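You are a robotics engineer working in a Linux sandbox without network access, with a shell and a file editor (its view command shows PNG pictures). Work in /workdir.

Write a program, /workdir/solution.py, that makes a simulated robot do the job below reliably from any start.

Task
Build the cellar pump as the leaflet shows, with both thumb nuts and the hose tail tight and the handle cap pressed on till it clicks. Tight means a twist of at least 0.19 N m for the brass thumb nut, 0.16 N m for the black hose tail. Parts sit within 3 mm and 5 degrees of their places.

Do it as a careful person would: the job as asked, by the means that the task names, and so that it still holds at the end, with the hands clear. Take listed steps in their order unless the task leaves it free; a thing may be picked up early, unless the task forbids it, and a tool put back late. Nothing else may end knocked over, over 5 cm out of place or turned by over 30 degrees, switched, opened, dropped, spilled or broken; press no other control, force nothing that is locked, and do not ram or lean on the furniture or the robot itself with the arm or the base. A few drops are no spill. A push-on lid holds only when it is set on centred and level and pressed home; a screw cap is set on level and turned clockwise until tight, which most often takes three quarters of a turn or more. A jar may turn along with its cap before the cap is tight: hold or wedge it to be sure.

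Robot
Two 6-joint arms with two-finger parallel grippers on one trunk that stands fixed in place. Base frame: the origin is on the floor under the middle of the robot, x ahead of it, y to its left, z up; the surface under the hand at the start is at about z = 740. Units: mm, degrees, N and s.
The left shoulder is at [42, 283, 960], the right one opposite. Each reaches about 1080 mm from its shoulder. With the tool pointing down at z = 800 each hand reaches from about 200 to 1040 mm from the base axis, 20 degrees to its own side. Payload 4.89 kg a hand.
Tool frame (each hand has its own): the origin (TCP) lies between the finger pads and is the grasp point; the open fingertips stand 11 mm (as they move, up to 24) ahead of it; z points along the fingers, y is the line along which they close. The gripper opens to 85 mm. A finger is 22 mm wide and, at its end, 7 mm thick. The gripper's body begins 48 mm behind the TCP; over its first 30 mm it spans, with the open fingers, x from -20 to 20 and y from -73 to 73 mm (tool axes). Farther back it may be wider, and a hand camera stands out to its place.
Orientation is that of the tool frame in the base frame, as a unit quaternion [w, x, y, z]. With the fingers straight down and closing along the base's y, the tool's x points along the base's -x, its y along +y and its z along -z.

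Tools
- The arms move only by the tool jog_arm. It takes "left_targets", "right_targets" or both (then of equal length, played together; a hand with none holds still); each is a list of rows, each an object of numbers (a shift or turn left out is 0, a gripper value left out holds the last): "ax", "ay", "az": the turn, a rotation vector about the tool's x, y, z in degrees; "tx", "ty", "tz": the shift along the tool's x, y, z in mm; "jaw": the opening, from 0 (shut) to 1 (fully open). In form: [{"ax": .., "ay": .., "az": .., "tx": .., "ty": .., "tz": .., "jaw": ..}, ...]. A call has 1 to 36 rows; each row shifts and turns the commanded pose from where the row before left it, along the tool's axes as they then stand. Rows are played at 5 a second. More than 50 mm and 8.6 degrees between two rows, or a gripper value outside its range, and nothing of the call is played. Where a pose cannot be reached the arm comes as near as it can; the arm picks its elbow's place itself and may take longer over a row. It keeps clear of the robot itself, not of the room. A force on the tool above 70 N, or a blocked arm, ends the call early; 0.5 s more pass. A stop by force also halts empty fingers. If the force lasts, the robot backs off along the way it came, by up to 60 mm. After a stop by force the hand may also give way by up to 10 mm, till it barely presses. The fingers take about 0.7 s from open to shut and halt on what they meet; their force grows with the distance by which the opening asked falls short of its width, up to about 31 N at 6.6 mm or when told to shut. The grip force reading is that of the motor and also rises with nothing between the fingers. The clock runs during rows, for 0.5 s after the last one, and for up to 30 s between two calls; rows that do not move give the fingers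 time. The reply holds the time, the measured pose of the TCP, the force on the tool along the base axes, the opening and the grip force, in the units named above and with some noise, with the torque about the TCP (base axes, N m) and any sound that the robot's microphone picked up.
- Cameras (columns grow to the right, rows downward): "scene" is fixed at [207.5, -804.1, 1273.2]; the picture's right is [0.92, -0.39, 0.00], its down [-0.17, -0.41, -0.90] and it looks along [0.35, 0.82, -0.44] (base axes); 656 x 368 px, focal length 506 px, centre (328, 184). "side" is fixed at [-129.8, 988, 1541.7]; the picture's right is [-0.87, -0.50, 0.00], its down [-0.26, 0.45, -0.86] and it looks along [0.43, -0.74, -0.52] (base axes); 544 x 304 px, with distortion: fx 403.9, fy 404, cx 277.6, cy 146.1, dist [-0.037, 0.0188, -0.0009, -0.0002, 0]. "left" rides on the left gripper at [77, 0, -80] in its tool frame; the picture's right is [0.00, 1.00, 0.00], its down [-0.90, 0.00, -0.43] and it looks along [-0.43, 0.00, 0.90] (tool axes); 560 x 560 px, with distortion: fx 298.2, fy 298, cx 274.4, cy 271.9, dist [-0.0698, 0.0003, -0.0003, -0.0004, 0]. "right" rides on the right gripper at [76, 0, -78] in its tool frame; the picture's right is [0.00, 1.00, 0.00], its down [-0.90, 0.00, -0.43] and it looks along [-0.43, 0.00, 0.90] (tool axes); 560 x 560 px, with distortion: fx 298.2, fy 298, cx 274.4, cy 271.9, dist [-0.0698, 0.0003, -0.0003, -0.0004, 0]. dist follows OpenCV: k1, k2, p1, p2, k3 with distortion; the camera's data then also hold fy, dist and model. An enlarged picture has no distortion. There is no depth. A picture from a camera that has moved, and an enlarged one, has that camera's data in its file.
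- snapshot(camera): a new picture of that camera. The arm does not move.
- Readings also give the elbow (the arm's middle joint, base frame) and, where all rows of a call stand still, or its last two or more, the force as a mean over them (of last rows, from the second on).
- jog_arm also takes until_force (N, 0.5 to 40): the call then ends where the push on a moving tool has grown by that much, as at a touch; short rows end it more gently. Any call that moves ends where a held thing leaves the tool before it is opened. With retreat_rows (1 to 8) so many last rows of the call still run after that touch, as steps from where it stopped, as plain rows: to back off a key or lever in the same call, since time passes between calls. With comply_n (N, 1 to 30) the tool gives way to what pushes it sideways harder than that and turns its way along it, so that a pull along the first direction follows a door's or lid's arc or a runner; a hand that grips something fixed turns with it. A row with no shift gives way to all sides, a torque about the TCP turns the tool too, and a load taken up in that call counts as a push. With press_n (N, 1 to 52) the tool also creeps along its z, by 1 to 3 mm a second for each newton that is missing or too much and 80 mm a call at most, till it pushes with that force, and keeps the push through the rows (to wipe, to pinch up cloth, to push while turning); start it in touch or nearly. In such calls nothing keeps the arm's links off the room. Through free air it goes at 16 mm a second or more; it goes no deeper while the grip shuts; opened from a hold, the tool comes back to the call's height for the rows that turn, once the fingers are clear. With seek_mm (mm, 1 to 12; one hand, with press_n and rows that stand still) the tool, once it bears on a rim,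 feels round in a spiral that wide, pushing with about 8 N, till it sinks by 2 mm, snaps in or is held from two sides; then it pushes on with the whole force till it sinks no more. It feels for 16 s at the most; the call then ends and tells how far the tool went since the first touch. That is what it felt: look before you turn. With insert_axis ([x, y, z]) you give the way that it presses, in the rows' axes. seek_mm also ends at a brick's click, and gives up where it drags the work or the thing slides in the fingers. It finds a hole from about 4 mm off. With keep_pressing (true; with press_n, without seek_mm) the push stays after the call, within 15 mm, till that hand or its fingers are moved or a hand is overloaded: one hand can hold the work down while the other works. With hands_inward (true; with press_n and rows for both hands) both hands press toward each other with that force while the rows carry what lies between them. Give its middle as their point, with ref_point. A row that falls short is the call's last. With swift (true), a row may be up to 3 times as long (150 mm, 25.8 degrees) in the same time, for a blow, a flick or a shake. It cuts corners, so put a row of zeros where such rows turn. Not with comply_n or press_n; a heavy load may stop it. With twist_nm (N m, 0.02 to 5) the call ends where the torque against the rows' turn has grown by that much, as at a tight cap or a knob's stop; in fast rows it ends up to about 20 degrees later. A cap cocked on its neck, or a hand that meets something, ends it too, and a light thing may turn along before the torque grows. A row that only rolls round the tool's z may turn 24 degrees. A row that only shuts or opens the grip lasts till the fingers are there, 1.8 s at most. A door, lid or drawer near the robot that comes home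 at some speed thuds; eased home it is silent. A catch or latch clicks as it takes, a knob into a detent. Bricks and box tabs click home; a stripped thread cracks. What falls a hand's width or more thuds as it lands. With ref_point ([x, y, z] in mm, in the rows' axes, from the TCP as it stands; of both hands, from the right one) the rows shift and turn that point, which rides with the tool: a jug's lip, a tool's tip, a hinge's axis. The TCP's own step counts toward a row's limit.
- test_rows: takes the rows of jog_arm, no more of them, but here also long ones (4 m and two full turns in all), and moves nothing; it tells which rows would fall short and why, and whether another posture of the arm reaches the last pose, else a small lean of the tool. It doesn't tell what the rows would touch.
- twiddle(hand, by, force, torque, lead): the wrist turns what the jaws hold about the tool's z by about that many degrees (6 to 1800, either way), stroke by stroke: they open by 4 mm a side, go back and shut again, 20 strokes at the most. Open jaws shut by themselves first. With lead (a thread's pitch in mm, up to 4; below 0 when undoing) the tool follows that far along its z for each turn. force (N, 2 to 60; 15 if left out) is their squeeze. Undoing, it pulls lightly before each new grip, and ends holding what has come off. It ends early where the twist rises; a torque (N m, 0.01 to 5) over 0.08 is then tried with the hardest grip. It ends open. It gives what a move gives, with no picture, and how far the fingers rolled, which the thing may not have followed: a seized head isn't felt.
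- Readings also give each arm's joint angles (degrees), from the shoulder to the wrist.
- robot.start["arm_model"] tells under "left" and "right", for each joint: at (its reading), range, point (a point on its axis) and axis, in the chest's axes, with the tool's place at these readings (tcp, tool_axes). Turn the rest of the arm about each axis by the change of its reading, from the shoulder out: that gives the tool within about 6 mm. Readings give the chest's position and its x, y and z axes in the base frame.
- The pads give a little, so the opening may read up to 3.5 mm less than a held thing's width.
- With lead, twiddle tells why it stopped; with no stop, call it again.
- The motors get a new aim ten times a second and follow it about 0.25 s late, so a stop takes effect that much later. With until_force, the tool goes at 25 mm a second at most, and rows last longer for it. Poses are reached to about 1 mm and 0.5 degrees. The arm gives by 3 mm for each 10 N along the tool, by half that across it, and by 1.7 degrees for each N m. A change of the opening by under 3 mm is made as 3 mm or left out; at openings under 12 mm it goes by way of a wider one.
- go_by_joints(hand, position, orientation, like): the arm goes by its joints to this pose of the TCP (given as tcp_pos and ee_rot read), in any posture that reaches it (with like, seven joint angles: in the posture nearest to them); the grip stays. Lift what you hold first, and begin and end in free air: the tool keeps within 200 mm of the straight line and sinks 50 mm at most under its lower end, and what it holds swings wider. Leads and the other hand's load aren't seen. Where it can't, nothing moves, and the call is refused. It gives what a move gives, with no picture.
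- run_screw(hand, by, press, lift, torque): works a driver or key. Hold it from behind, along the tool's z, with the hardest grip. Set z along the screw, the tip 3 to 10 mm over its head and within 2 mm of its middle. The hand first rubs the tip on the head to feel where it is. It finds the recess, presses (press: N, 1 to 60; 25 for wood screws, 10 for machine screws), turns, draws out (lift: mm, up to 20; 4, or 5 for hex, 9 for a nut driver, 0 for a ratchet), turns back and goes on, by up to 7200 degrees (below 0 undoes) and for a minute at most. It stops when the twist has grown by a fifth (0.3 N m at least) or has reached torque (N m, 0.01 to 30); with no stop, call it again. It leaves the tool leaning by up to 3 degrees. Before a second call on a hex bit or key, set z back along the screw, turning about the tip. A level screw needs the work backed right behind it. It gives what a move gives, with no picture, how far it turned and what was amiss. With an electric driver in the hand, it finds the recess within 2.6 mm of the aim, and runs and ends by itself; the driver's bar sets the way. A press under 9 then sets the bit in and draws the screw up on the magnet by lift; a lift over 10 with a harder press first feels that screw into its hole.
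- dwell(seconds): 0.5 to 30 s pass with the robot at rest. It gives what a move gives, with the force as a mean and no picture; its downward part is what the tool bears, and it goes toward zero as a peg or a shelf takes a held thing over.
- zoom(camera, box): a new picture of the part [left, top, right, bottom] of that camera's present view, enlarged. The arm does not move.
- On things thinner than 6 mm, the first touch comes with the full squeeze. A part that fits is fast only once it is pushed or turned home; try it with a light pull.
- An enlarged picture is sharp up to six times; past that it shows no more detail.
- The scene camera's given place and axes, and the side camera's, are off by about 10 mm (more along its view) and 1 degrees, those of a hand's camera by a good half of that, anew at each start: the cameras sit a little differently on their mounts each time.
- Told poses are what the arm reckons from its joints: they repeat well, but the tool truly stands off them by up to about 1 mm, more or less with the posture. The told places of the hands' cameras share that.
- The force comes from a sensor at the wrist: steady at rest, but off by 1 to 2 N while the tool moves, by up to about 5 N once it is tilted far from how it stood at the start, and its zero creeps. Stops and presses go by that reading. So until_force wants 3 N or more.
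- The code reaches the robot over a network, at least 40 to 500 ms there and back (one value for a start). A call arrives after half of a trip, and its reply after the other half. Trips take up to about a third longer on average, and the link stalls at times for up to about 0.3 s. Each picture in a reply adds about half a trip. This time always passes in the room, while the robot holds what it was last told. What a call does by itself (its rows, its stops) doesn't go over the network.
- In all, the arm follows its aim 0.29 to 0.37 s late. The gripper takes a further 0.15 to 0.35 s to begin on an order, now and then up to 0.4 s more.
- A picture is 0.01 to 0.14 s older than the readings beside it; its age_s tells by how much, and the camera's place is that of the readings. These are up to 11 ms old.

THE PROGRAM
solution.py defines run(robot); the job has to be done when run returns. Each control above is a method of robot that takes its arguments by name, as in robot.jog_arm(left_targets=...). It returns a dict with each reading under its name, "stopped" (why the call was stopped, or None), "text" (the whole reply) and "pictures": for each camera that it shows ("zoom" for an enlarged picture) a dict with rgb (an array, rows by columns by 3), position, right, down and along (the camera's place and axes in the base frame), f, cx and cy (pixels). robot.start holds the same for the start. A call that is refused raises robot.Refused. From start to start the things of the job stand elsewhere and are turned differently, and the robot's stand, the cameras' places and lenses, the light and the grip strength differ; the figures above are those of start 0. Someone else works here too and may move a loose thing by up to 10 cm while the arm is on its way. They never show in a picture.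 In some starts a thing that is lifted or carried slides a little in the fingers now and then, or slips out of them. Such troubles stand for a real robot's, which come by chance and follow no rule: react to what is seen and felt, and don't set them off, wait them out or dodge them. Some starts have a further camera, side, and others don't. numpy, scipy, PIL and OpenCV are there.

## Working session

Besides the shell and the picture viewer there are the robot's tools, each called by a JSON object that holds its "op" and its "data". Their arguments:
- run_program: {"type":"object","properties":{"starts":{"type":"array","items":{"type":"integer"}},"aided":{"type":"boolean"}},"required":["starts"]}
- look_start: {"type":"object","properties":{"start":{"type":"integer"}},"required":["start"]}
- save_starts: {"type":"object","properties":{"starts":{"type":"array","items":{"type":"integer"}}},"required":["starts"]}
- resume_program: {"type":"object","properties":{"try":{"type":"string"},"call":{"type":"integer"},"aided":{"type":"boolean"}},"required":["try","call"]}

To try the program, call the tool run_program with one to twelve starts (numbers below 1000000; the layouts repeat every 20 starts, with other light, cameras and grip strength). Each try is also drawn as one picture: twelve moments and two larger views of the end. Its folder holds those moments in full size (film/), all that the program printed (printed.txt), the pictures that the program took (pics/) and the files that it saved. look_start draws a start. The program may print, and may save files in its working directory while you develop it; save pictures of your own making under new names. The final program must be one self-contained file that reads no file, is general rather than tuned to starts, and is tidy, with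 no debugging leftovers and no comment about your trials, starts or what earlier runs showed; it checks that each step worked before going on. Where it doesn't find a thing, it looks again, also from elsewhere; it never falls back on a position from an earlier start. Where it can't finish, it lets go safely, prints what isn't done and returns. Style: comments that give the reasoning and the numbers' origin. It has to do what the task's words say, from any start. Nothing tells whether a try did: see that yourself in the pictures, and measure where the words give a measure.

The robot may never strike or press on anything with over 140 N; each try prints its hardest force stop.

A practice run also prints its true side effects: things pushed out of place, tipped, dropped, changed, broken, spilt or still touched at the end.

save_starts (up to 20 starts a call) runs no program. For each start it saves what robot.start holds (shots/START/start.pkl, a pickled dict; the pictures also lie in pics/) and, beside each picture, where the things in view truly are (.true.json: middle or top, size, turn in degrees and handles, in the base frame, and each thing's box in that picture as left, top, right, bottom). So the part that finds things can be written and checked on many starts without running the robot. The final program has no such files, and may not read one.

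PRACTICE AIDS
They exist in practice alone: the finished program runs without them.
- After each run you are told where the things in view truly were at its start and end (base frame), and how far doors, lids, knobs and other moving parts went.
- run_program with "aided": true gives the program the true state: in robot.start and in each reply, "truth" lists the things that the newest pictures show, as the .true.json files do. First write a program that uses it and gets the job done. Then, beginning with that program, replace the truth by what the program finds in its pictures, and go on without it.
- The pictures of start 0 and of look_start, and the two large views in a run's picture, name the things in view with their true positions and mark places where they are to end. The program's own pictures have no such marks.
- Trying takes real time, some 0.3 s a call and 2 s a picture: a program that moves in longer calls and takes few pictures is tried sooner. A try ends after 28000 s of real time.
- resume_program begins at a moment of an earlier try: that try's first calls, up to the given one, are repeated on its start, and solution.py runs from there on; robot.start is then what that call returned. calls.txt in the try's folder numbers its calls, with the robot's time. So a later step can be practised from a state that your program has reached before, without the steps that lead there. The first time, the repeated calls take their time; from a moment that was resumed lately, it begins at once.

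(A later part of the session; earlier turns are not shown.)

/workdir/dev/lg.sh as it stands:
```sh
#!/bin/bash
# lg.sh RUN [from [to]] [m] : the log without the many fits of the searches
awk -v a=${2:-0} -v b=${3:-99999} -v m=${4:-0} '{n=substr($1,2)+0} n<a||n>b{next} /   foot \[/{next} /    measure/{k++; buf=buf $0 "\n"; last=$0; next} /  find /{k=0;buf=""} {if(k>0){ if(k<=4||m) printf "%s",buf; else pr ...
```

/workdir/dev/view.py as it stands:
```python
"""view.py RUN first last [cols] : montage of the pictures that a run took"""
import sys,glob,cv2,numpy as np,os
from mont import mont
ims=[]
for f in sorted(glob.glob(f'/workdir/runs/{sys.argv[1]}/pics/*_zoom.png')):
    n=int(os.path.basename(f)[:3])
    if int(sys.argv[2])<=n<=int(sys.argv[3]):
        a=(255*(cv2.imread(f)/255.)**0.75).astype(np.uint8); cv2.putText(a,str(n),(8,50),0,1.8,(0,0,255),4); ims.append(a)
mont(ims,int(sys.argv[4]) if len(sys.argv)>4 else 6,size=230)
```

```bash
cd /workdir; ls runs/036_start64 runs/036_start61; cat runs/036_start64/printed.txt | tail; tail -5 runs/036_start64/calls.txt; dev/lg.sh 036_start64 95 | tail -90
```

```text
runs/036_start61:
calls.txt
ck_0.pkl
ck_1.pkl
ck_2.pkl
ck_3.pkl
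ck_4.pkl
ck_5.pkl
ck_6.pkl
film
film.png
log.txt
pics
printed.txt
solution.py
states.pkl
tape.pkl

runs/036_start64:
calls.txt
ck_0.pkl
ck_1.pkl
ck_2.pkl
ck_3.pkl
film
film.png
log.txt
pics
printed.txt
solution.py
states.pkl
tape.pkl
With the sealing ring: the sealing ring is not on its seat.
With the sealing ring: no grip on the sealing ring was found.
With the sealing ring: no grip on the sealing ring was found.
227 506.4 s zoom
228 506.9 s zoom
229 507.3 s zoom
230 514.4 s jog_arm
231 514.5 s zoom
#114 263s survey left [ 0.07 -0.16 -0.87] [-0.02 -0.01 0.04] 0.53
#115 263s survey right [-0.33 -0.75 0.13] [ 0.05 -0.03 0.29] 0.5
#115 263s measure sealing ring [ 0.47 2.4 49.1 ] [ 4.6 -2.73] 86.14 [0.23 0.23]
#115 263s measure sealing ring [-0.81 0.98 51.12] [3.66 2.67] 89.15 [0.23 0.16]
#115 263s measure sealing ring [-1.29 0.35 52.14] [2.61 5.33] 90.22 [0.23 0.14]
#115 263s sits sealing ring 0.23 [ 2.4 -0.47 0.1 ] [-2.72 -4.61 -0. ]
#119 276s bed -90 False -1.92 [0.1 0.5 0.4]
#123 285s bed 0 False 3.28 [0.3 1. 2. ]
#126 289s survey left [ 0.03 -0.19 -0.97] [ 0.01 -0.02 0.05] 0.53
#126 289s measure sealing ring [ 0.66 0.3 53.09] [ 1.68 -1.41] 89.18 [0.22]
#126 289s measure sealing ring [ 0.45 0.03 53.71] [ 1.09 -0.87] 89.43 [0.21]
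#126 289s measure sealing ring [ 0.26 -0.31 54.41] [ 0.49 -0.53] 89.68 [0.22]
#126 289s sits sealing ring 0.22 [-0.31 -0.26 5.41] [-0.53 -0.49 -0. ]
#128 293s survey left [-0.01 -0.22 -0.97] [ 0.01 -0.02 0.04] 0.53
#129 293s survey right [-0.87 -1.3 -0.18] [ 0.03 -0.01 0.31] 0.46
#129 293s measure sealing ring [ 0.82 1.97 49.48] [ 4.5 -2.46] 87.35 [0.19 0.17]
#129 293s measure sealing ring [ 0.79 2.13 49.49] [ 4.18 -2.46] 86.64 [0.2 0.2]
#129 293s measure sealing ring [-0.64 0.85 51.8 ] [3.55 3.85] 89.26 [0.23 0.13]
#129 293s sits sealing ring 0.23 [0.85 0.64 2.8 ] [ 3.85 -3.54 0. ]
#133 305s bed -45 False 3.48 [0.7 1.5 2.8]
#137 315s bed 45 False -2.22 [0.5 0.1 0.7]
#140 318s survey left [ 0.01 -0.38 -0.88] [ 0.02 -0.02 0.07] 0.52
#140 318s measure sealing ring [-0.72 -0.21 53.18] [0.97 0.18] 91.11 [0.2]
#140 318s measure sealing ring [-0.64 -0.36 53.47] [0.67 0.1 ] 91.18 [0.21]
#140 318s measure sealing ring [-0.52 -0.47 53.79] [ 0.56 -0.18] 91.2 [0.2]
#140 318s sits sealing ring 0.21 [-0.36 0.64 4.47] [ 0.1 -0.67 -0. ]
#142 322s survey left [ 0.05 -0.37 -0.85] [ 0.02 -0.02 0.07] 0.52
#143 322s survey right [-0.87 -0.98 -0.23] [0.02 0.02 0.28] 0.5
#143 322s measure sealing ring [-2.12 1.2 48.9 ] [2.54 5.52] 88.73 [0.17 0.19]
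#143 322s measure sealing ring [-1.55 0.36 51.03] [1.95 3.3 ] 89.19 [0.21 0.15]
#143 322s measure sealing ring [-1.49 -0.26 51.66] [0.4 4.15] 90.04 [0.19 0.17]
#143 322s sits sealing ring 0.21 [0.35 1.55 2.03] [ 3.3 -1.95 -0. ]
#150 343s bed -90 True 3.78 [0.8 0.3 2.6]
#154 354s bed 0 True 4.58 [-0.4 0.1 2.4]
#157 357s survey left [-0.28 0.56 -0.7 ] [-0.06 -0.03 0.19] 0.53
#157 357s measure sealing ring [-0.72 0.45 52.77] [1.33 1.16] 90.93 [0.26]
#157 357s measure sealing ring [-0.66 0.27 53.12] [1.06 0.87] 90.87 [0.26]
#157 357s measure sealing ring [-0.61 0.08 53.48] [0.73 0.72] 90.81 [0.25]
#157 357s sits sealing ring 0.26 [0.45 0.72 3.77] [ 1.16 -1.33 0. ]
#159 361s survey left [-0.2 0.53 -0.62] [-0.07 -0.03 0.18] 0.53
#160 361s survey right [-1.43 -0.34 -0.32] [-0.06 -0.02 0.49] 0.43
#160 361s measure sealing ring [ 0.25 2.48 49.1 ] [ 4.62 -2.63] 86.14 [0.24 0.26]
#160 361s measure sealing ring [-0.45 1.66 50.58] [4.02 1.12] 88.12 [0.25 0.16]
#160 361s measure sealing ring [-1.12 0.35 52.72] [1.1 3.27] 89.9 [0.28 0.08]
#160 361s sits sealing ring 0.28 [0.35 1.12 3.72] [ 3.27 -1.1 -0. ]
#164 374s bed -45 False -1.62 [0. 0.1 0.3]
#168 384s bed 45 False -1.72 [0.2 0.4 0.5]
#171 387s survey left [-0.22 0.6 -0.85] [-0.06 0.03 0.14] 0.49
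#171 387s measure sealing ring [-0.1 0.6 53.03] [ 1.53 -0.53] 89.63 [0.24]
#171 387s measure sealing ring [ 0.06 0.51 53.32] [ 1.31 -0.64] 89.56 [0.24]
#171 387s measure sealing ring [ 0.18 0.36 53.69] [ 1.01 -0.79] 89.59 [0.23]
#171 387s sits sealing ring 0.24 [0.6 0.1 4.03] [-0.53 -1.53 0. ]
#173 391s survey left [-0.15 0.53 -0.76] [-0.07 0.03 0.14] 0.49
#174 391s survey right [-1.78 -1.1 -1.2 ] [-0.06 0.05 0.37] 0.48
#174 391s measure sealing ring [-1.8 2.31 48.08] [4.42 3.8 ] 88.12 [0.22 0.27]
#174 391s measure sealing ring [-0.85 1.35 50.96] [2.6 2.01] 87.83 [0.23 0.2 ]
#174 391s measure sealing ring [-0.77 -0.77 53.44] [-3.95 4. ] 90.62 [0.21 0.16]
#174 391s sits sealing ring 0.23 [1.35 0.85 1.96] [ 2.02 -2.6 0. ]
#174 391s PRINT With the sealing ring: the sealing ring is not on its seat.
#183 404s find sealing ring 0.24 (array([ 27.57, -61.23, 30.63]), 110)
#183 404s find sealing ring 0.0 None
#188 411s find sealing ring 0.51 (array([ 36.29, -42.93, 49.35]), 69)
#188 411s grip across [] of 0
#191 419s find sealing ring 0.74 (array([ 30.37, -38.49, 31.83]), 67)
#191 419s grip across [] of 0
#193 425s find sealing ring 0.81 (array([ 30.49, -37.81, 35.26]), 67)
#193 425s grip across [] of 0
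#195 430s find sealing ring 0.86 (array([ 29.84, -38.49, 35.32]), 67)
#195 430s grip across [] of 0
#197 436s find sealing ring 0.53 (array([ 33.33, -34.49, 25.88]), 112)
#197 436s grip across [] of 0
#199 442s find sealing ring 0.35 (array([ 29.92, -49.28, 54.51]), 69)
#199 442s PRINT With the sealing ring: no grip on the sealing ring was found.
#206 452s find sealing ring 0.28 (array([ 27.87, -61.29, 31.55]), 110)
#206 452s find sealing ring 0.0 None
#206 452s find sealing ring 0.04 (array([ 72. , -39.36, 11.12]), 0)
#211 460s find sealing ring 0.41 (array([ 46.68, -48.21, 67.42]), 14)
#214 471s find sealing ring 0.74 (array([ 30.19, -38.24, 31.36]), 67)
#214 471s grip across [] of 0
#216 475s find sealing ring 0.81 (array([ 30.45, -37.81, 35.17]), 67)
#216 475s grip across [] of 0
#218 482s find sealing ring 0.87 (array([ 29.57, -38.45, 35.23]), 67)
#218 482s grip across [] of 0
#220 488s find sealing ring 0.37 (array([ 19.3 , -57.14, 31. ]), 110)
#220 488s grip across [] of 0
#222 495s find sealing ring 0.34 (array([ 29.44, -46.71, 55.85]), 68)
#222 495s PRINT With the sealing ring: no grip on the sealing ring was found.
#229 506s find sealing ring 0.13 (array([ 29.96, -67.96, 59.18]), 108)
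#229 506s find sealing ring 0.0 None
#229 506s find sealing ring 0.04 (array([ 74.16, -39.06, 8.63]), 0)
```

```bash
cd /workdir; cat dev/p6_find.py
```

```text
# ------------------------------------------------------------------ finding the parts

# Shifts (x, y) of the place from which the bench is looked over, for when a thing is not found.
OUTLOOKS = ((0, 0), (-130, 0), (60, -190), (60, 190))


class Finder(Bench):
    """Finds the foot and the loose parts in pictures from the hands."""

    def __init__(self, robot):
        super().__init__(robot)
        self.first_look, self.laid_out = [], {}  # the first pictures of the parts, and where each was in them

    def overview(self, x, y):
        """Four pictures of the bench, from both hands high over either side of this place.
        Together they span about 450 mm ahead and 1100 across."""
        play({hand: hand.glide([hand.eased(shift(z=max(2, TABLE + 260 - hand.tool[2, 3])) @ hand.tool),
                                tool_at(x, y + 240 * hand.sign, TABLE + 390)]) for hand in self.hands}, 85)
        return [Sketch(hand.picture([left, 10, left + 320, 330]), hand) for hand in self.hands for left in (10, 230)]

    def find_foot(self):
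        def level(spot):
            return [shift(*spot[:2], TABLE + BOARD) @ turn(z=spin) for spin in range(0, 180, 10)]

        spots = np.array([(x, y, TABLE + 30) for x in range(320, 961, 40) for y in range(-400, 401, 40)])
        for dx, dy in OUTLOOKS:
            sketches = self.overview(620 + dx, dy)
            found = []
            for T in search(FOOT, sketches, spots, level):
                for sketch in sketches:
                    if sketch.view.shows(place(T, FOOT.few)).all():
                        fitted, (support,) = fit(FOOT.solids, T, [sketch.view], 6.0, (10.0, (1, 1, 8)))
                        ends = [fitted, fitted @ turn(z=180)]
                        arrows = [sketch.area('yellow', place(end, ARROW), 10) for end in ends]
                        log('  foot', fitted[:3, 3], rotvec(fitted), support, arrows)
                        if support > LIKELY and max(arrows) > 20 + 2 * min(arrows):
                            found.append((support, ends[int(np.argmax(arrows))]))
            if found:
                _, T = best_of(found)
                self.foot = shift(*T[:3, 3]) @ turn(z=heading(T[:3, 0]))
                return
        raise Trouble('the pump foot was not found')

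    def resting(self, part, spot, anyhow):
        """The poses in which a part may rest at a spot: as laid out, or fallen anyhow."""
        local = place(inv(self.foot), spot) * [1, 1, 0]
        spins = np.arange(0, part.period or 1, 10)
        turns = [turn(z=spin) for spin in spins]
        # Near the board's edge a part may lean outward, with one side on the bench.
        outward = local - np.clip(local, [-310, -80, 0], [310, 160, 0])
        if 0 < norm(outward) < 90:
            turns += [turn(*tilt * unit(np.cross(UP, outward))) @ each for tilt in (11, 22) for each in turns]
        # The tail and the poppet stand on little, and are as likely to lie; the shaft stands only in a hole.
        if anyhow or part in (TAIL, POPPET):
            turns = [] if part is SHAFT else turns
            turns += [turn(y=180) @ turn(z=spin) for spin in spins if part not in REVERSIBLE]
            tilts = (90,) if part is SHAFT else (68, 90, 108)
            turns += [turn(z=way) @ turn(y=tilt) @ turn(z=spin)
                      for way, tilt, spin in product(range(0, 360, 15), tilts, range(0, part.period or 1, 90))]
        # What has fallen may also have come to rest on the pump.
        lifts = (0, 30, 60) if anyhow and distance(FOOT.solids, local) < 25 else (0,)
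        poses = []
        for each in turns:
            T = shift(*local) @ each @ shift(*-part.middle)
            points = place(T, part.few)
            sunk = (ground(points, FIXTURES if part is SEAL else FIXTURES[:1]) - points[:, 2]).max()
            poses += [self.foot @ shift(z=sunk + lift) @ T for lift in lifts]
        return poses

    def judge(self, piece, T, sketches):
        """Fits a loose piece near a pose. Gives a mark for its edges and its colour, and the pose."""
        # A few edges that peep out from behind another thing would match anything.
        points, others = place(T, piece.part.few), self.others(piece)
        sketches = [sketch for sketch in sketches if sketch.view.shows(points).mean() > 0.85
                    and hidden(others, points, sketch.view.eye).mean() < 0.65]
        if not sketches:
            return 0.0, T
        views = [sketch.view for sketch in sketches]
        support, T = self.measure(piece, T, views, 3.0, LEVEL)
        better, leaning = self.measure(piece, T, views, 2.0, RESTING)
        if better > support + 0.03:
            support, T = better, leaning
        if piece.part in REVERSIBLE and T[2, 2] < 0:
            T = piece.part.flipped(T)
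        # Upside down is the less likely where the pictures leave it open.
        return (support * max(sketch.coloured(piece.part, T).item() for sketch in sketches)
                * (0.85 if T[2, 2] < -0.7 else 1)), T

    def leaning(self, part, T, sketches):
        """The likeliest pose of a part that is tipped from pose T, as it leans on something."""
        slid, low = [], place(T, part.few)[:, 2].min()
        sketches = [sketch for sketch in sketches if sketch.view.shows(T[:3, 3])] or sketches
        for way, tilt in product(range(0, 360, 45), (9, 18, 27)):
            tipped = about(place(T, part.middle), turn(*tilt * turn(z=way)[:3, 0])) @ T
            tipped = shift(z=low - place(tipped, part.few)[:, 2].min()) @ tipped
            slid += [sketch.slide(part, tipped, 8) for sketch in sketches]
        return best_of(slid)[1]

    def find(self, piece, sketches, spots, anyhow, guesses=(), misses=()):
        """Seeks a loose piece at the guessed poses and round these spots, and counts less what is
        near a place where it has been missed. Gives the best mark and pose."""
        part, others = piece.part, self.others(piece) + [Placed([LEAFLET], self.foot)]

        def free(T):
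            return (distance(others, place(T, part.few)) < 1).mean() < 0.25

        def weighed(T):
            mark, T = self.judge(piece, T, sketches)
            return mark * 0.7 ** sum(norm(place(T, part.middle) - miss) < 20 for miss in misses), T

        poses = search(part, sketches, spots, lambda spot: self.resting(part, spot, anyhow), free)
        best = best_of([(0.0, None), *map(weighed, (*guesses, *poses))])
        if anyhow and best[0] < SURE:
            best = best_of([best, *(weighed(self.leaning(part, T, sketches)) for T in poses[:6])])
        if best[1] is not None and part in (POPPET, NUT, SEAL):  # their two ends look much alike
            best = best_of([best, weighed(part.flipped(best[1]))])
        log('  find', piece.name, best[0], None if best[1] is None else (place(inv(self.foot) @ best[1], part.middle), round(angle(best[1][:3, 2], UP))))
        return best

    def find_again(self, piece, sketches, news, effort):
        """Seeks a loose piece as laid out, or near where it was; with an effort of 1 then anyhow and
        anywhere else, and with 2 even on the pump, which has the colours of many parts. `news` are
        the sketches without what cannot be this piece. Gives the best mark and pose."""
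        spots = place(self.foot, [(x, y, 15) for x in range(-520, 521, 40) for y in range(-400, 201, 40)])
        homes = [self.foot @ SHAFT_HOME] if piece.part is SHAFT else []
        as_laid = sketches, spots[distance(self.others(piece), spots) > piece.part.radius - 40], False, []
        if piece.last_seen is None:
            if homes:  # white and thin, it shows well only from close by, where it is checked
                return 1.0, homes[0]
            stages = [as_laid, (sketches, spots, True, [])]
        else:
            # Someone may have moved it by 100 mm; what fell may have rolled, or be on its seat.
            # What was missed may never have been there.
            near = norm((spots - piece.last_seen)[:, :2], axis=1) < 200
            apart = distance(FOOT.solids, place(inv(self.foot), spots) * [1, 1, 0]) >= 25
            seats = [shift(z=higher) @ self.foot @ piece.seat
                     for higher in np.arange(0, piece.bears + 2, 3) if piece.carried]
            stages = [(news, spots[near & apart], True, seats + homes), (news, spots[~near & apart], True, [])]
            if piece.misses:
                stages.append(as_laid)
            if piece.carried and effort > 1:
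                stages.append((news, spots[~apart], True, []))
        best = FAINT, None
        for stage in stages if effort else stages[:1]:
            best = best_of([best, self.find(piece, *stage, piece.misses)])
            if best[0] > LIKELY:
                break
        return best

    def look_round(self, wanted):
        """Looks the bench over till the wanted piece is found; a faint match counts only after a look
        from elsewhere. The others are checked too, the large ones first, as they hide and resemble
        small ones. What has gone missing is sought where the bench has changed since the first look."""
        best = FAINT, None
        for count, (dx, dy) in enumerate(OUTLOOKS):
            sketches = self.overview(self.foot[0, 3] + 15 + dx, self.foot[1, 3] + dy)
            loose = sorted(self.loose(), key=lambda piece: -piece.part.area)
            for piece in loose:
                if (piece.rest is not None and piece.part is not SHAFT
                        and any(sketch.view.shows(piece.points()).all() for sketch in sketches)
                        and self.judge(piece, piece.rest, sketches)[0] < FAINT):
                    piece.lose()
            for piece in (piece for piece in loose if piece.rest is None):
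                news = sketches
                if piece in self.laid_out and not count:
                    own = [points for other, points in self.laid_out.items() if other.part is piece.part]
                    news = [sketch.news(before, own) for sketch, before in zip(sketches, self.first_look)]
                piece.mark, piece.rest = self.find_again(piece, sketches, news, 1 + count if piece is wanted else 0)
            if not self.first_look:
                self.first_look, self.laid_out = sketches, {piece: piece.points() for piece in self.standing()}
            best = best_of([best, (wanted.mark, wanted.rest)])
            if best[0] > (FAINT if count else LIKELY):
                wanted.mark, wanted.rest = best
                return
            wanted.rest = None
        raise Trouble(f'the {wanted.name} was not found')
```

View /workdir/runs/036_start64/film.png

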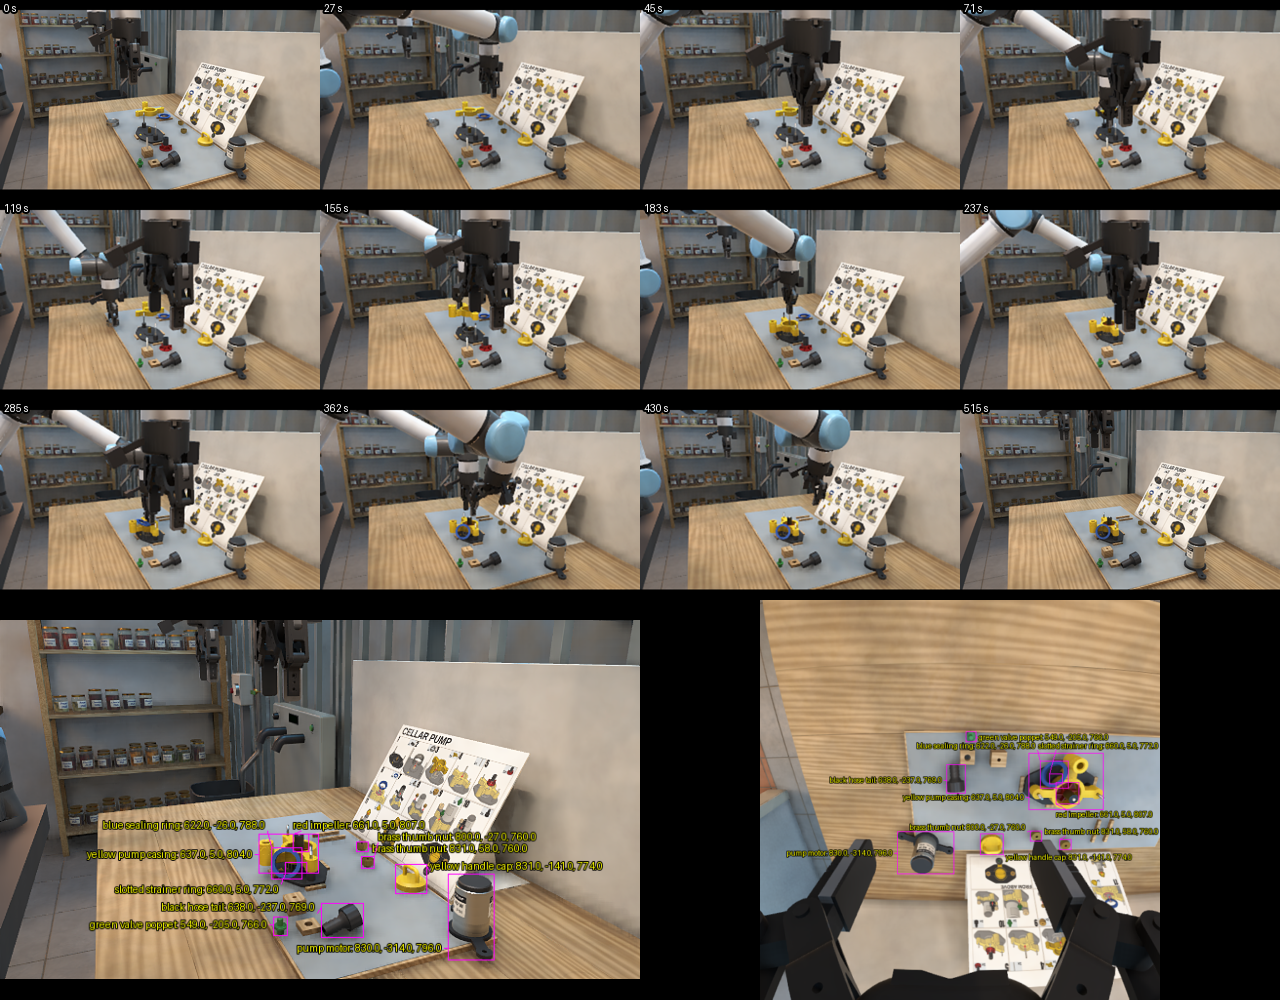

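```bash
cd /workdir; dev/lg.sh 036_start64 90 116 | head -50; cd dev; python3 view.py 036_start64 95 200; cat mont.py
```

```text
#91 214s survey right [-0.97 -0.47 0.03] [-0.02 0.07 0.42] 0.69
#91 214s measure impeller [ 1.12 0.79 93.37] [ 0.3 -0.58] -15.44 [0.61]
#91 214s held impeller 0.61 [ 0.08 0.51 -0.09] [ 0.46 -0.17 0. ]
#91 214s off [ -0.66 1.09 -59.37] 0.65 grasp [-0.46 -0.21 48.2 ] [ 0. 0. -1.]
#93 222s lowered True [-0.56 0.84 -0.13] [ 0.2 -0.2 0.5] [ 0.04 -0.01 0.04]
#95 224s survey right [-1.18 -0.51 -0.05] [-0.02 0.07 0.42] 0.69
#95 224s measure impeller [-0.63 -0.37 34.01] [0.48 0.1 ] -13.86 [0.62]
#95 224s measure impeller [-0.63 -0.39 34.07] [0.5 0.1] -13.87 [0.62]
#95 224s measure impeller [-0.63 -0.42 34.15] [0.51 0.1 ] -13.87 [0.62]
#95 224s sits impeller 0.62 [-0.51 -0.57 0.15] [0.47 0.23 0. ]
#95 224s #### checkpoint 3 cpu 54.0 real 434
#95 224s grip left [792.25 155.09 786.92 -1.32 2.64 14.91] merit 6.55
#98 232s find sealing ring 0.89 (array([-150.26, 132.92, 11.78]), 0)
#100 237s measure sealing ring [-150.39 132.99 7.89] [ 0.06 -0.14] 0.02 [0.93]
#100 237s measure sealing ring [-150.32 132.89 8.02] [-0.05 -0.1 ] -0.01 [0.82 0.91]
#101 240s closed 41.3 2.2 [0.3 0.7 2.6] [793.3 154.7 784.1]
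#103 244s survey left [-0.04 0.1 -0.62] [-0.01 -0.01 0.16] 0.64
#103 244s measure sealing ring [ 0.21 -0.56 95.34] [-0.34 -0.37] 88.4 [0.78]
#103 244s held sealing ring 0.78 [-0.38 -0.1 0.4 ] [-0.16 0.36 0. ]
#103 244s off [ -0.54 0.12 -46.34] 0.5 grasp [ 0.5 -0.1 23.28] [-0.01 0. -1. ]
#108 253s lowered False 6.31 [ 0.89 -0.06 6.64] [0. 0.4 0. ] 58.4
#109 255s to the rim [0.99 0.04 1.64] [1.2 0.4 2.5] 58.4
#112 259s survey left [ 0.1 -0.2 -0.89] [-0.01 -0.01 0.05] 0.54
#112 259s measure sealing ring [-0.44 0.11 52.93] [ 1.43 -0.12] 90.72 [0.22]
#112 259s measure sealing ring [-0.54 -0.04 53.19] [1.13 0.21] 90.84 [0.23]
#112 259s measure sealing ring [-0.56 -0.29 53.65] [ 0.67 -0.01] 90.9 [0.22]
#112 259s sits sealing ring 0.23 [-0.04 0.54 4.19] [ 0.21 -1.13 -0. ]
#114 263s survey left [ 0.07 -0.16 -0.87] [-0.02 -0.01 0.04] 0.53
#115 263s survey right [-0.33 -0.75 0.13] [ 0.05 -0.03 0.29] 0.5
#115 263s measure sealing ring [ 0.47 2.4 49.1 ] [ 4.6 -2.73] 86.14 [0.23 0.23]
#115 263s measure sealing ring [-0.81 0.98 51.12] [3.66 2.67] 89.15 [0.23 0.16]
#115 263s measure sealing ring [-1.29 0.35 52.14] [2.61 5.33] 90.22 [0.23 0.14]
#115 263s sits sealing ring 0.23 [ 2.4 -0.47 0.1 ] [-2.72 -4.61 -0. ]
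import sys,cv2,numpy as np
def mont(files,cols,out='/tmp/v.png',size=None,flip=False,label=True):
    ims=[]
    for f in files:
        a=cv2.imread(f) if isinstance(f,str) else f
        if flip: a=a[::-1,::-1].copy()
        if size: a=cv2.resize(a,(size,int(size*a.shape[0]/a.shape[1])),interpolation=cv2.INTER_AREA if size<a.shape[1] else cv2.INTER_CUBIC)
        if label and isinstance(f,str): cv2.putText(a,'/'.join(f.split('/')[-1:])[:-4],(3,14),0,0.5,(0,255,255),1)
        ims.append(a)
    h=max(a.shape[0] for a in ims); w=max(a.shape[1] for a in ims)
    rows=(len(ims)+cols-1)//cols
    M=np.zeros((rows*h,cols*w,3),np.uint8)
    for i,a in enumerate(ims): M[i//cols*h:i//cols*h+a.shape[0],i%cols*w:i%cols*w+a.shape[1]]=a
    cv2.imwrite(out,M)
if __name__=='__main__':
    out,cols,size,flip=sys.argv[1],int(sys.argv[2]),int(sys.argv[3]),int(sys.argv[4])
    mont(sys.argv[5:],cols,out,size or None,flip)
```

View /tmp/v.png

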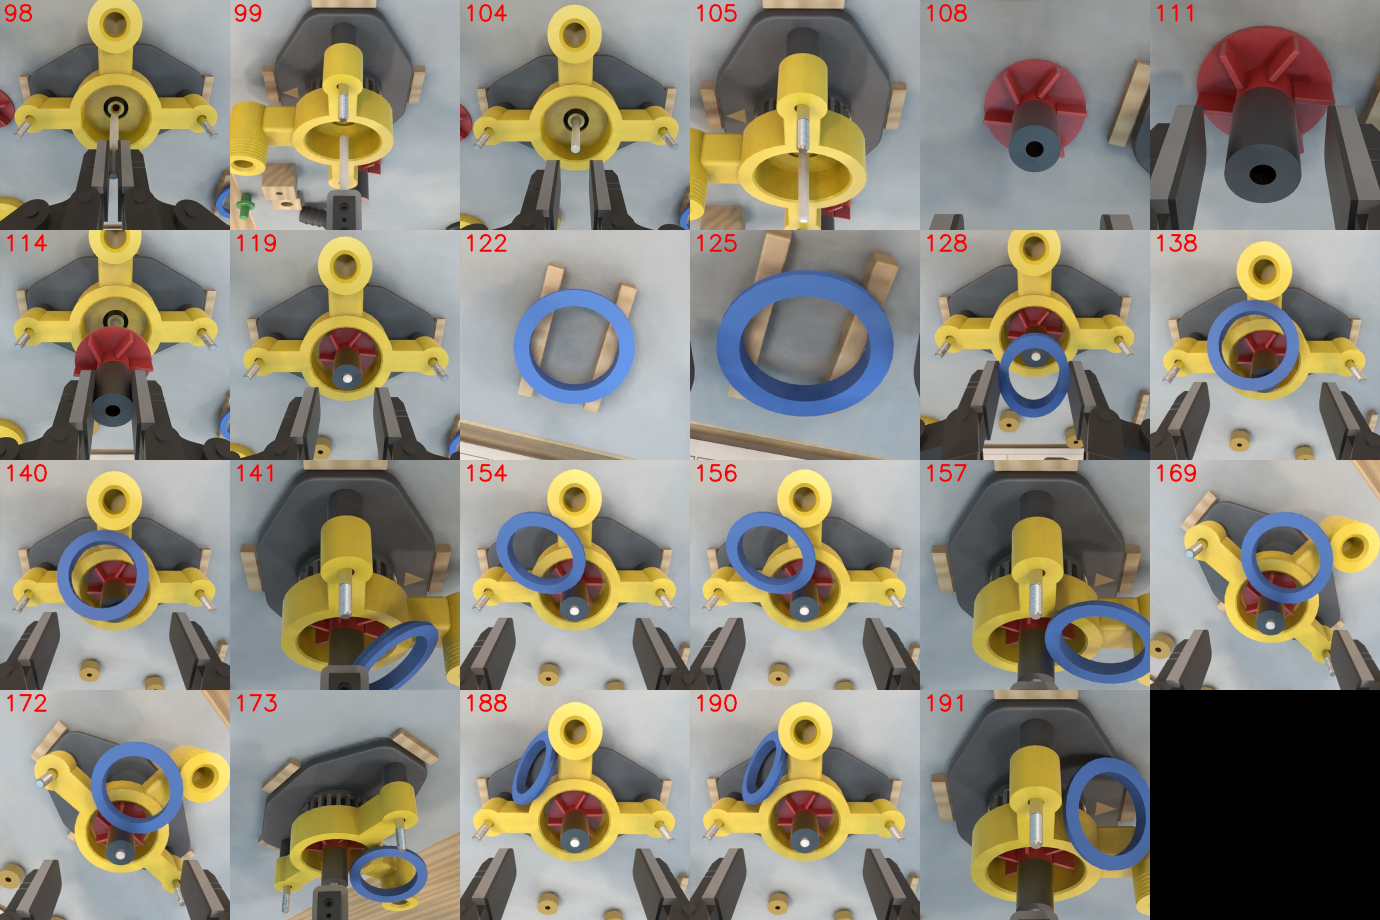

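```bash
cd /workdir; dmesg 2>/dev/null | tail -8; free -m; nproc; tail -5 runs/036_start64/log.txt | cut -c1-200; ls -la --time-style=full-iso runs/036_start64/ runs/036_start61 | cut -c1-150; for r in runs/036*; do echo $r $(stat -c %y $r/log.txt | cut -c12-19); done; cat /sys/fs/cgroup/memory.events /sys/fs/cgroup/memory.max /sys/fs/cgroup/memory.peak 2>/dev/null; uptime
```

```text
               total        used        free      shared  buff/cache   available
Mem:            3984         364        3528          13         332        3620
Swap:              0           0           0
2
#229 506s     measure sealing ring [ 74.16 -39.06   4.63] [0.01 0.01] 0.01 [0.02 0.09]
#229 506s     measure sealing ring [ 74.22 -38.47   5.25] [ 4.   -0.26] -0.02 [0.03 0.1 ]
#229 506s     measure sealing ring [ 73.45 -40.74  12.73] [-121.34 -132.93] -179.84 [0.02 0.05]
#229 506s     measure sealing ring [ 72.15 -42.43  11.92] [-174.99  -16.89] -179.75 [0.02 0.05]
#229 506s   find sealing ring 0.04 (array([ 74.16, -39.06,   8.63]), 0)
runs/036_start61:
total 49720
drwxr-xr-x   4 agent agent     4096 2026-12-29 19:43:37.267803196 +0000 .
drwxr-xr-x 123 agent agent     4096 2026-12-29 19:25:32.311757435 +0000 ..
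-rw-r--r--   1 agent agent     5400 1970-01-01 00:00:00.000000000 +0000 calls.txt
-rw-r--r--   1 agent agent     4360 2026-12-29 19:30:40.193195288 +0000 ck_0.pkl
-rw-r--r--   1 agent agent     4580 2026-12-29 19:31:21.787685859 +0000 ck_1.pkl
-rw-r--r--   1 agent agent     4800 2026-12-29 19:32:14.621469639 +0000 ck_2.pkl
-rw-r--r--   1 agent agent     5020 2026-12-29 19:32:54.157494987 +0000 ck_3.pkl
-rw-r--r--   1 agent agent     5240 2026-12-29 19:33:40.426815281 +0000 ck_4.pkl
-rw-r--r--   1 agent agent     5536 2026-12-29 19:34:56.430475463 +0000 ck_5.pkl
-rw-r--r--   1 agent agent     5756 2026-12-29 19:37:50.517104660 +0000 ck_6.pkl
drwxr-xr-x   2 agent agent     4096 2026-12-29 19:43:37.211803194 +0000 film
-rw-r--r--   1 agent agent  1577046 1970-01-01 00:00:00.000000000 +0000 film.png
-rw-r--r--   1 agent agent    73260 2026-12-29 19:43:15.641857567 +0000 log.txt
drwxr-xr-x   2 agent agent    12288 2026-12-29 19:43:08.199076573 +0000 pics
-rw-r--r--   1 agent agent      731 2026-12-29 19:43:15.641857567 +0000 printed.txt
-rw-r--r--   1 agent agent   113445 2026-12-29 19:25:27.919904713 +0000 solution.py
-rw-r--r--   1 agent agent   566943 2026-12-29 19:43:08.211801971 +0000 states.pkl
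-rw-r--r--   1 agent agent 48467341 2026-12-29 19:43:15.641857567 +0000 tape.pkl

runs/036_start64/:
total 35468
drwxr-xr-x   4 agent agent     4096 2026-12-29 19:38:32.171790328 +0000 .
drwxr-xr-x 123 agent agent     4096 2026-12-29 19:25:32.311757435 +0000 ..
-rw-r--r--   1 agent agent     4201 1970-01-01 00:00:00.000000000 +0000 calls.txt
-rw-r--r--   1 agent agent     4360 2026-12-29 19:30:30.106154883 +0000 ck_0.pkl
-rw-r--r--   1 agent agent     4580 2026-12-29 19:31:09.011771636 +0000 ck_1.pkl
-rw-r--r--   1 agent agent     4800 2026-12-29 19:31:45.561393613 +0000 ck_2.pkl
-rw-r--r--   1 agent agent     5020 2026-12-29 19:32:24.271795991 +0000 ck_3.pkl
drwxr-xr-x   2 agent agent     4096 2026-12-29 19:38:32.091790325 +0000 film
-rw-r--r--   1 agent agent  1643549 1970-01-01 00:00:00.000000000 +0000 film.png
-rw-r--r--   1 agent agent    53963 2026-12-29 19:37:48.519788487 +0000 log.txt
drwxr-xr-x   2 agent agent     4096 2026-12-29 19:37:52.820058297 +0000 pics
-rw-r--r--   1 agent agent      184 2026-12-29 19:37:33.951787872 +0000 printed.txt
-rw-r--r--   1 agent agent   113445 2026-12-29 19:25:09.237814181 +0000 solution.py
-rw-r--r--   1 agent agent   384055 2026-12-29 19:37:52.855788670 +0000 states.pkl
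-rw-r--r--   1 agent agent 34038122 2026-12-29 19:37:52.919788672 +0000 tape.pkl
runs/036_start111 20:14:33
runs/036_start32 19:57:19
runs/036_start41 19:55:54
runs/036_start50 19:55:41
runs/036_start52 19:54:07
runs/036_start55 19:54:46
runs/036_start60 19:58:46
runs/036_start61 19:43:15
runs/036_start62 19:53:59
runs/036_start63 19:56:38
runs/036_start64 19:37:48
runs/036_start65 20:02:08
 20:19:22 up 18:13,  0 users,  load average: 0.01, 0.06, 0.26
```

```bash
cd /workdir; dev/lg.sh 036_start61 | awk '/checkpoint 6/{p=1} p' | grep -v survey | cut -c1-170 | head -90
```

```text
#176 425s #### checkpoint 6 cpu 77.46 real 742
#176 425s grip left [744.44 -8.19 783.03 0.01 0.01 0.07] merit 13.85
#178 430s find thumb nut 0.56 (array([-85.75, 185.98, 7.74]), 0)
#180 434s measure thumb nut [-85.62 186.36 -1.18] [-0.35 -0.18] -0.01 [0.69]
#180 434s measure thumb nut [-85.68 186.4 -1.22] [-0.23 -0.1 ] 0.01 [0.57 0.68]
#181 436s closed 25.6 20.5 [0.2 0.2 0.4] [745.5 -8.8 783.3]
#182 438s ~ jog_arm stopped in row 6 (left hand): the held thing left the tool; the commanded pose is now the measured one
#182 438s PRINT With the thumb nut: an arm was stopped: stopped in row 6 (left hand): the held thing left the tool; the commanded pose is now the measured one.
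#189 444s find thumb nut 0.59 (array([-271.14, 198.21, 13.97]), 61)
#189 444s grip across [((25.8), 'left', array([753.7 , 176.39, 785.94, -0.28, -17.04, -0.96]), 25.6)] of 20
#192 457s find thumb nut 0.5 (array([-290.67, 196.61, 14.98]), 127)
#192 457s grip across [((42.0), 'left', array([763.28, 195.84, 795.84, -0.03, -13.48, -0.14]), 16)] of 20
#194 464s find thumb nut 0.49 (array([-309.01, 198.59, 14.58]), 122)
#194 464s grip across [((42.6), 'left', array([768. , 214.17, 794.59, -0.02, -7.8 , -0.12]), 16)] of 20
#196 470s find thumb nut 0.49 (array([-317.7 , 201.13, 12.91]), 116)
#196 470s grip across [((43.2), 'left', array([773.38, 222.78, 791.68, -0.01, -1.71, -0.48]), 16)] of 20
#198 476s find thumb nut 0.49 (array([-319.69, 202.53, 14.22]), 110)
#200 481s measure thumb nut [-319.98 208.33 16.01] [108.58 11.84] -116.0 [0.2]
#200 481s measure thumb nut [-319.51 208.78 15.72] [109.04 13.55] -114.99 [0.15 0.18]
#202 485s closed 0.0 15.7 [ 0.4 -0.1 0.2] [776.1 226.2 790.3]
#202 485s PRINT With the thumb nut: the fingers missed the thumb nut.
#209 492s find thumb nut 0.53 (array([-270.13, 197.31, 14.38]), 61)
#209 492s grip across [((25.9), 'left', array([752.88, 175.38, 786.37, -0.31, -16.8 , -1.06]), 25.6)] of 20
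#212 505s find thumb nut 0.5 (array([-287.22, 196.74, 14.87]), 127)
#212 505s grip across [((42.0), 'left', array([763.5 , 192.4 , 795.71, -0.01, -13.3 , -0.04]), 16)] of 20
#214 511s find thumb nut 0.49 (array([-307.51, 199.06, 13.86]), 121)
#214 511s grip across [((42.6), 'left', array([768.62, 212.64, 793.81, -0.04, -7.49, -0.33]), 16)] of 20
#216 517s find thumb nut 0.49 (array([-317.3 , 201.43, 12.97]), 116)
#216 517s grip across [((43.2), 'left', array([773.73, 222.4 , 791.72, -0.01, -1.6 , -0.4 ]), 16)] of 20
#218 522s find thumb nut 0.49 (array([-322.09, 202.71, 14.58]), 109)
#220 527s measure thumb nut [-322.37 208.66 16.17] [108.11 10.85] -121.51 [0.2]
#220 527s measure thumb nut [-322.59 209.03 15.88] [109.48 12.47] -119.06 [0.15 0.2 ]
#222 530s closed 0.0 16.2 [ 0.6 -0.1 0. ] [776.3 229.7 790.2]
#222 530s PRINT With the thumb nut: the fingers missed the thumb nut.
#229 537s find thumb nut 0.64 (array([-276.13, 198.34, 13.58]), 61)
#229 537s grip across [((26.1), 'left', array([753.75, 181.35, 785.54, -0.13, -17.24, -0.43]), 25.6)] of 20
#232 549s find thumb nut 0.5 (array([-293.26, 196.92, 14. ]), 128)
#232 549s grip across [((42.6), 'left', array([763.93, 198.41, 792.87, -0.06, -13.79, -0.26]), 16)] of 20
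#234 555s find thumb nut 0.49 (array([-311.43, 198.51, 14.71]), 122)
#234 555s grip across [((43.2), 'left', array([768.13, 216.54, 792.66, -0.06, -7.97, -0.41]), 16)] of 20
#236 561s find thumb nut 0.47 (array([-296.98, 200.48, 14.21]), 116)
#236 561s grip across [((42.9), 'left', array([772.52, 202.1 , 793.11, -0.01, -2.23, -0.32]), 16)] of 20
#238 567s find thumb nut 0.49 (array([-302.41, 203.74, 10.04]), 110)
#238 567s grip across [((43.5), 'left', array([774.3 , 207.6 , 787.32, -0. , -8.3 , -0. ]), 16)] of 20
#240 573s find thumb nut 0.49 (array([-325.9 , 201.61, 12.96]), 115)
#240 573s PRINT With the thumb nut: no grip on the thumb nut was found.
#247 580s find thumb nut 0.41 (array([-292.89, 198.95, 12.64]), 62)
#250 592s find thumb nut 0.5 (array([-354.07, 170.98, 13.25]), 102)
#250 592s grip across [((42.3), 'left', array([730.23, 273.74, 788.75, 0.38, 0. , 90.12]), 16)] of 20
#252 599s find thumb nut 0.53 (array([-352.66, 170.25, 14.02]), 107)
#254 604s measure thumb nut [-355.93 171.25 15.56] [ 2.25 113.8 ] 133.05 [0.24]
#254 604s measure thumb nut [-359.65 169.8 9.25] [ 0.5 113.04] 132.81 [0.05 0.2 ]
#256 608s closed 0.0 17.0 [-0.2 0.3 0.4] [729. 267.4 784.3]
#256 608s PRINT With the thumb nut: the fingers missed the thumb nut.
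#263 615s find thumb nut 0.47 (array([-168.8 , 196.95, 15.86]), 119)
#266 626s find thumb nut 0.25 (array([-136.61, 155.63, 13.12]), 81)
#266 626s PRINT With the thumb nut: the thumb nut is not where it was.
#273 634s find thumb nut 0.54 (array([-20.34, 197.16, 14.95]), 120)
#273 634s grip across [((40.4), 'left', array([767.98, -74.67, 794.53, -0.1 , -5.55, -1.02]), 16)] of 20
#276 647s find thumb nut 0.57 (array([-19.74, 200.21, 14.96]), 120)
#278 651s measure thumb nut [-22.88 199.17 29.23] [120.29 0.54] 80.27 [0.52]
#278 651s PRINT With the thumb nut: the thumb nut has moved.
#285 658s find thumb nut 0.61 (array([-36.36, 197.68, 14.22]), 119)
#285 658s grip across [((40.9), 'left', array([768.53, -58.51, 793.79, -0.02, -5.45, -0.24]), 16)] of 20
#288 672s find thumb nut 0.56 (array([-34.91, 200.78, 14.41]), 118)
#290 676s measure thumb nut [-34.48 206.52 17.51] [119.19 0.13] 98.68 [0.43]
#290 676s measure thumb nut [-33.6 209.51 10.42] [118.18 -2.13] 98.85 [0.22 0.1 ]
#292 680s closed 0.0 17.0 [ 0.1 0.9 -0.1] [773.8 -61.1 785.7]
#292 680s PRINT With the thumb nut: the fingers missed the thumb nut.
#294 684s PRINT Stopped, as the thumb nut failed 8 times.
#295 687s PRINT Not done: thumb nut (on, but not felt to be tight), thumb nut, valve poppet, hose tail, handle cap.
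#295 687s PRINT sim 687 cpu 186 calls 295
```

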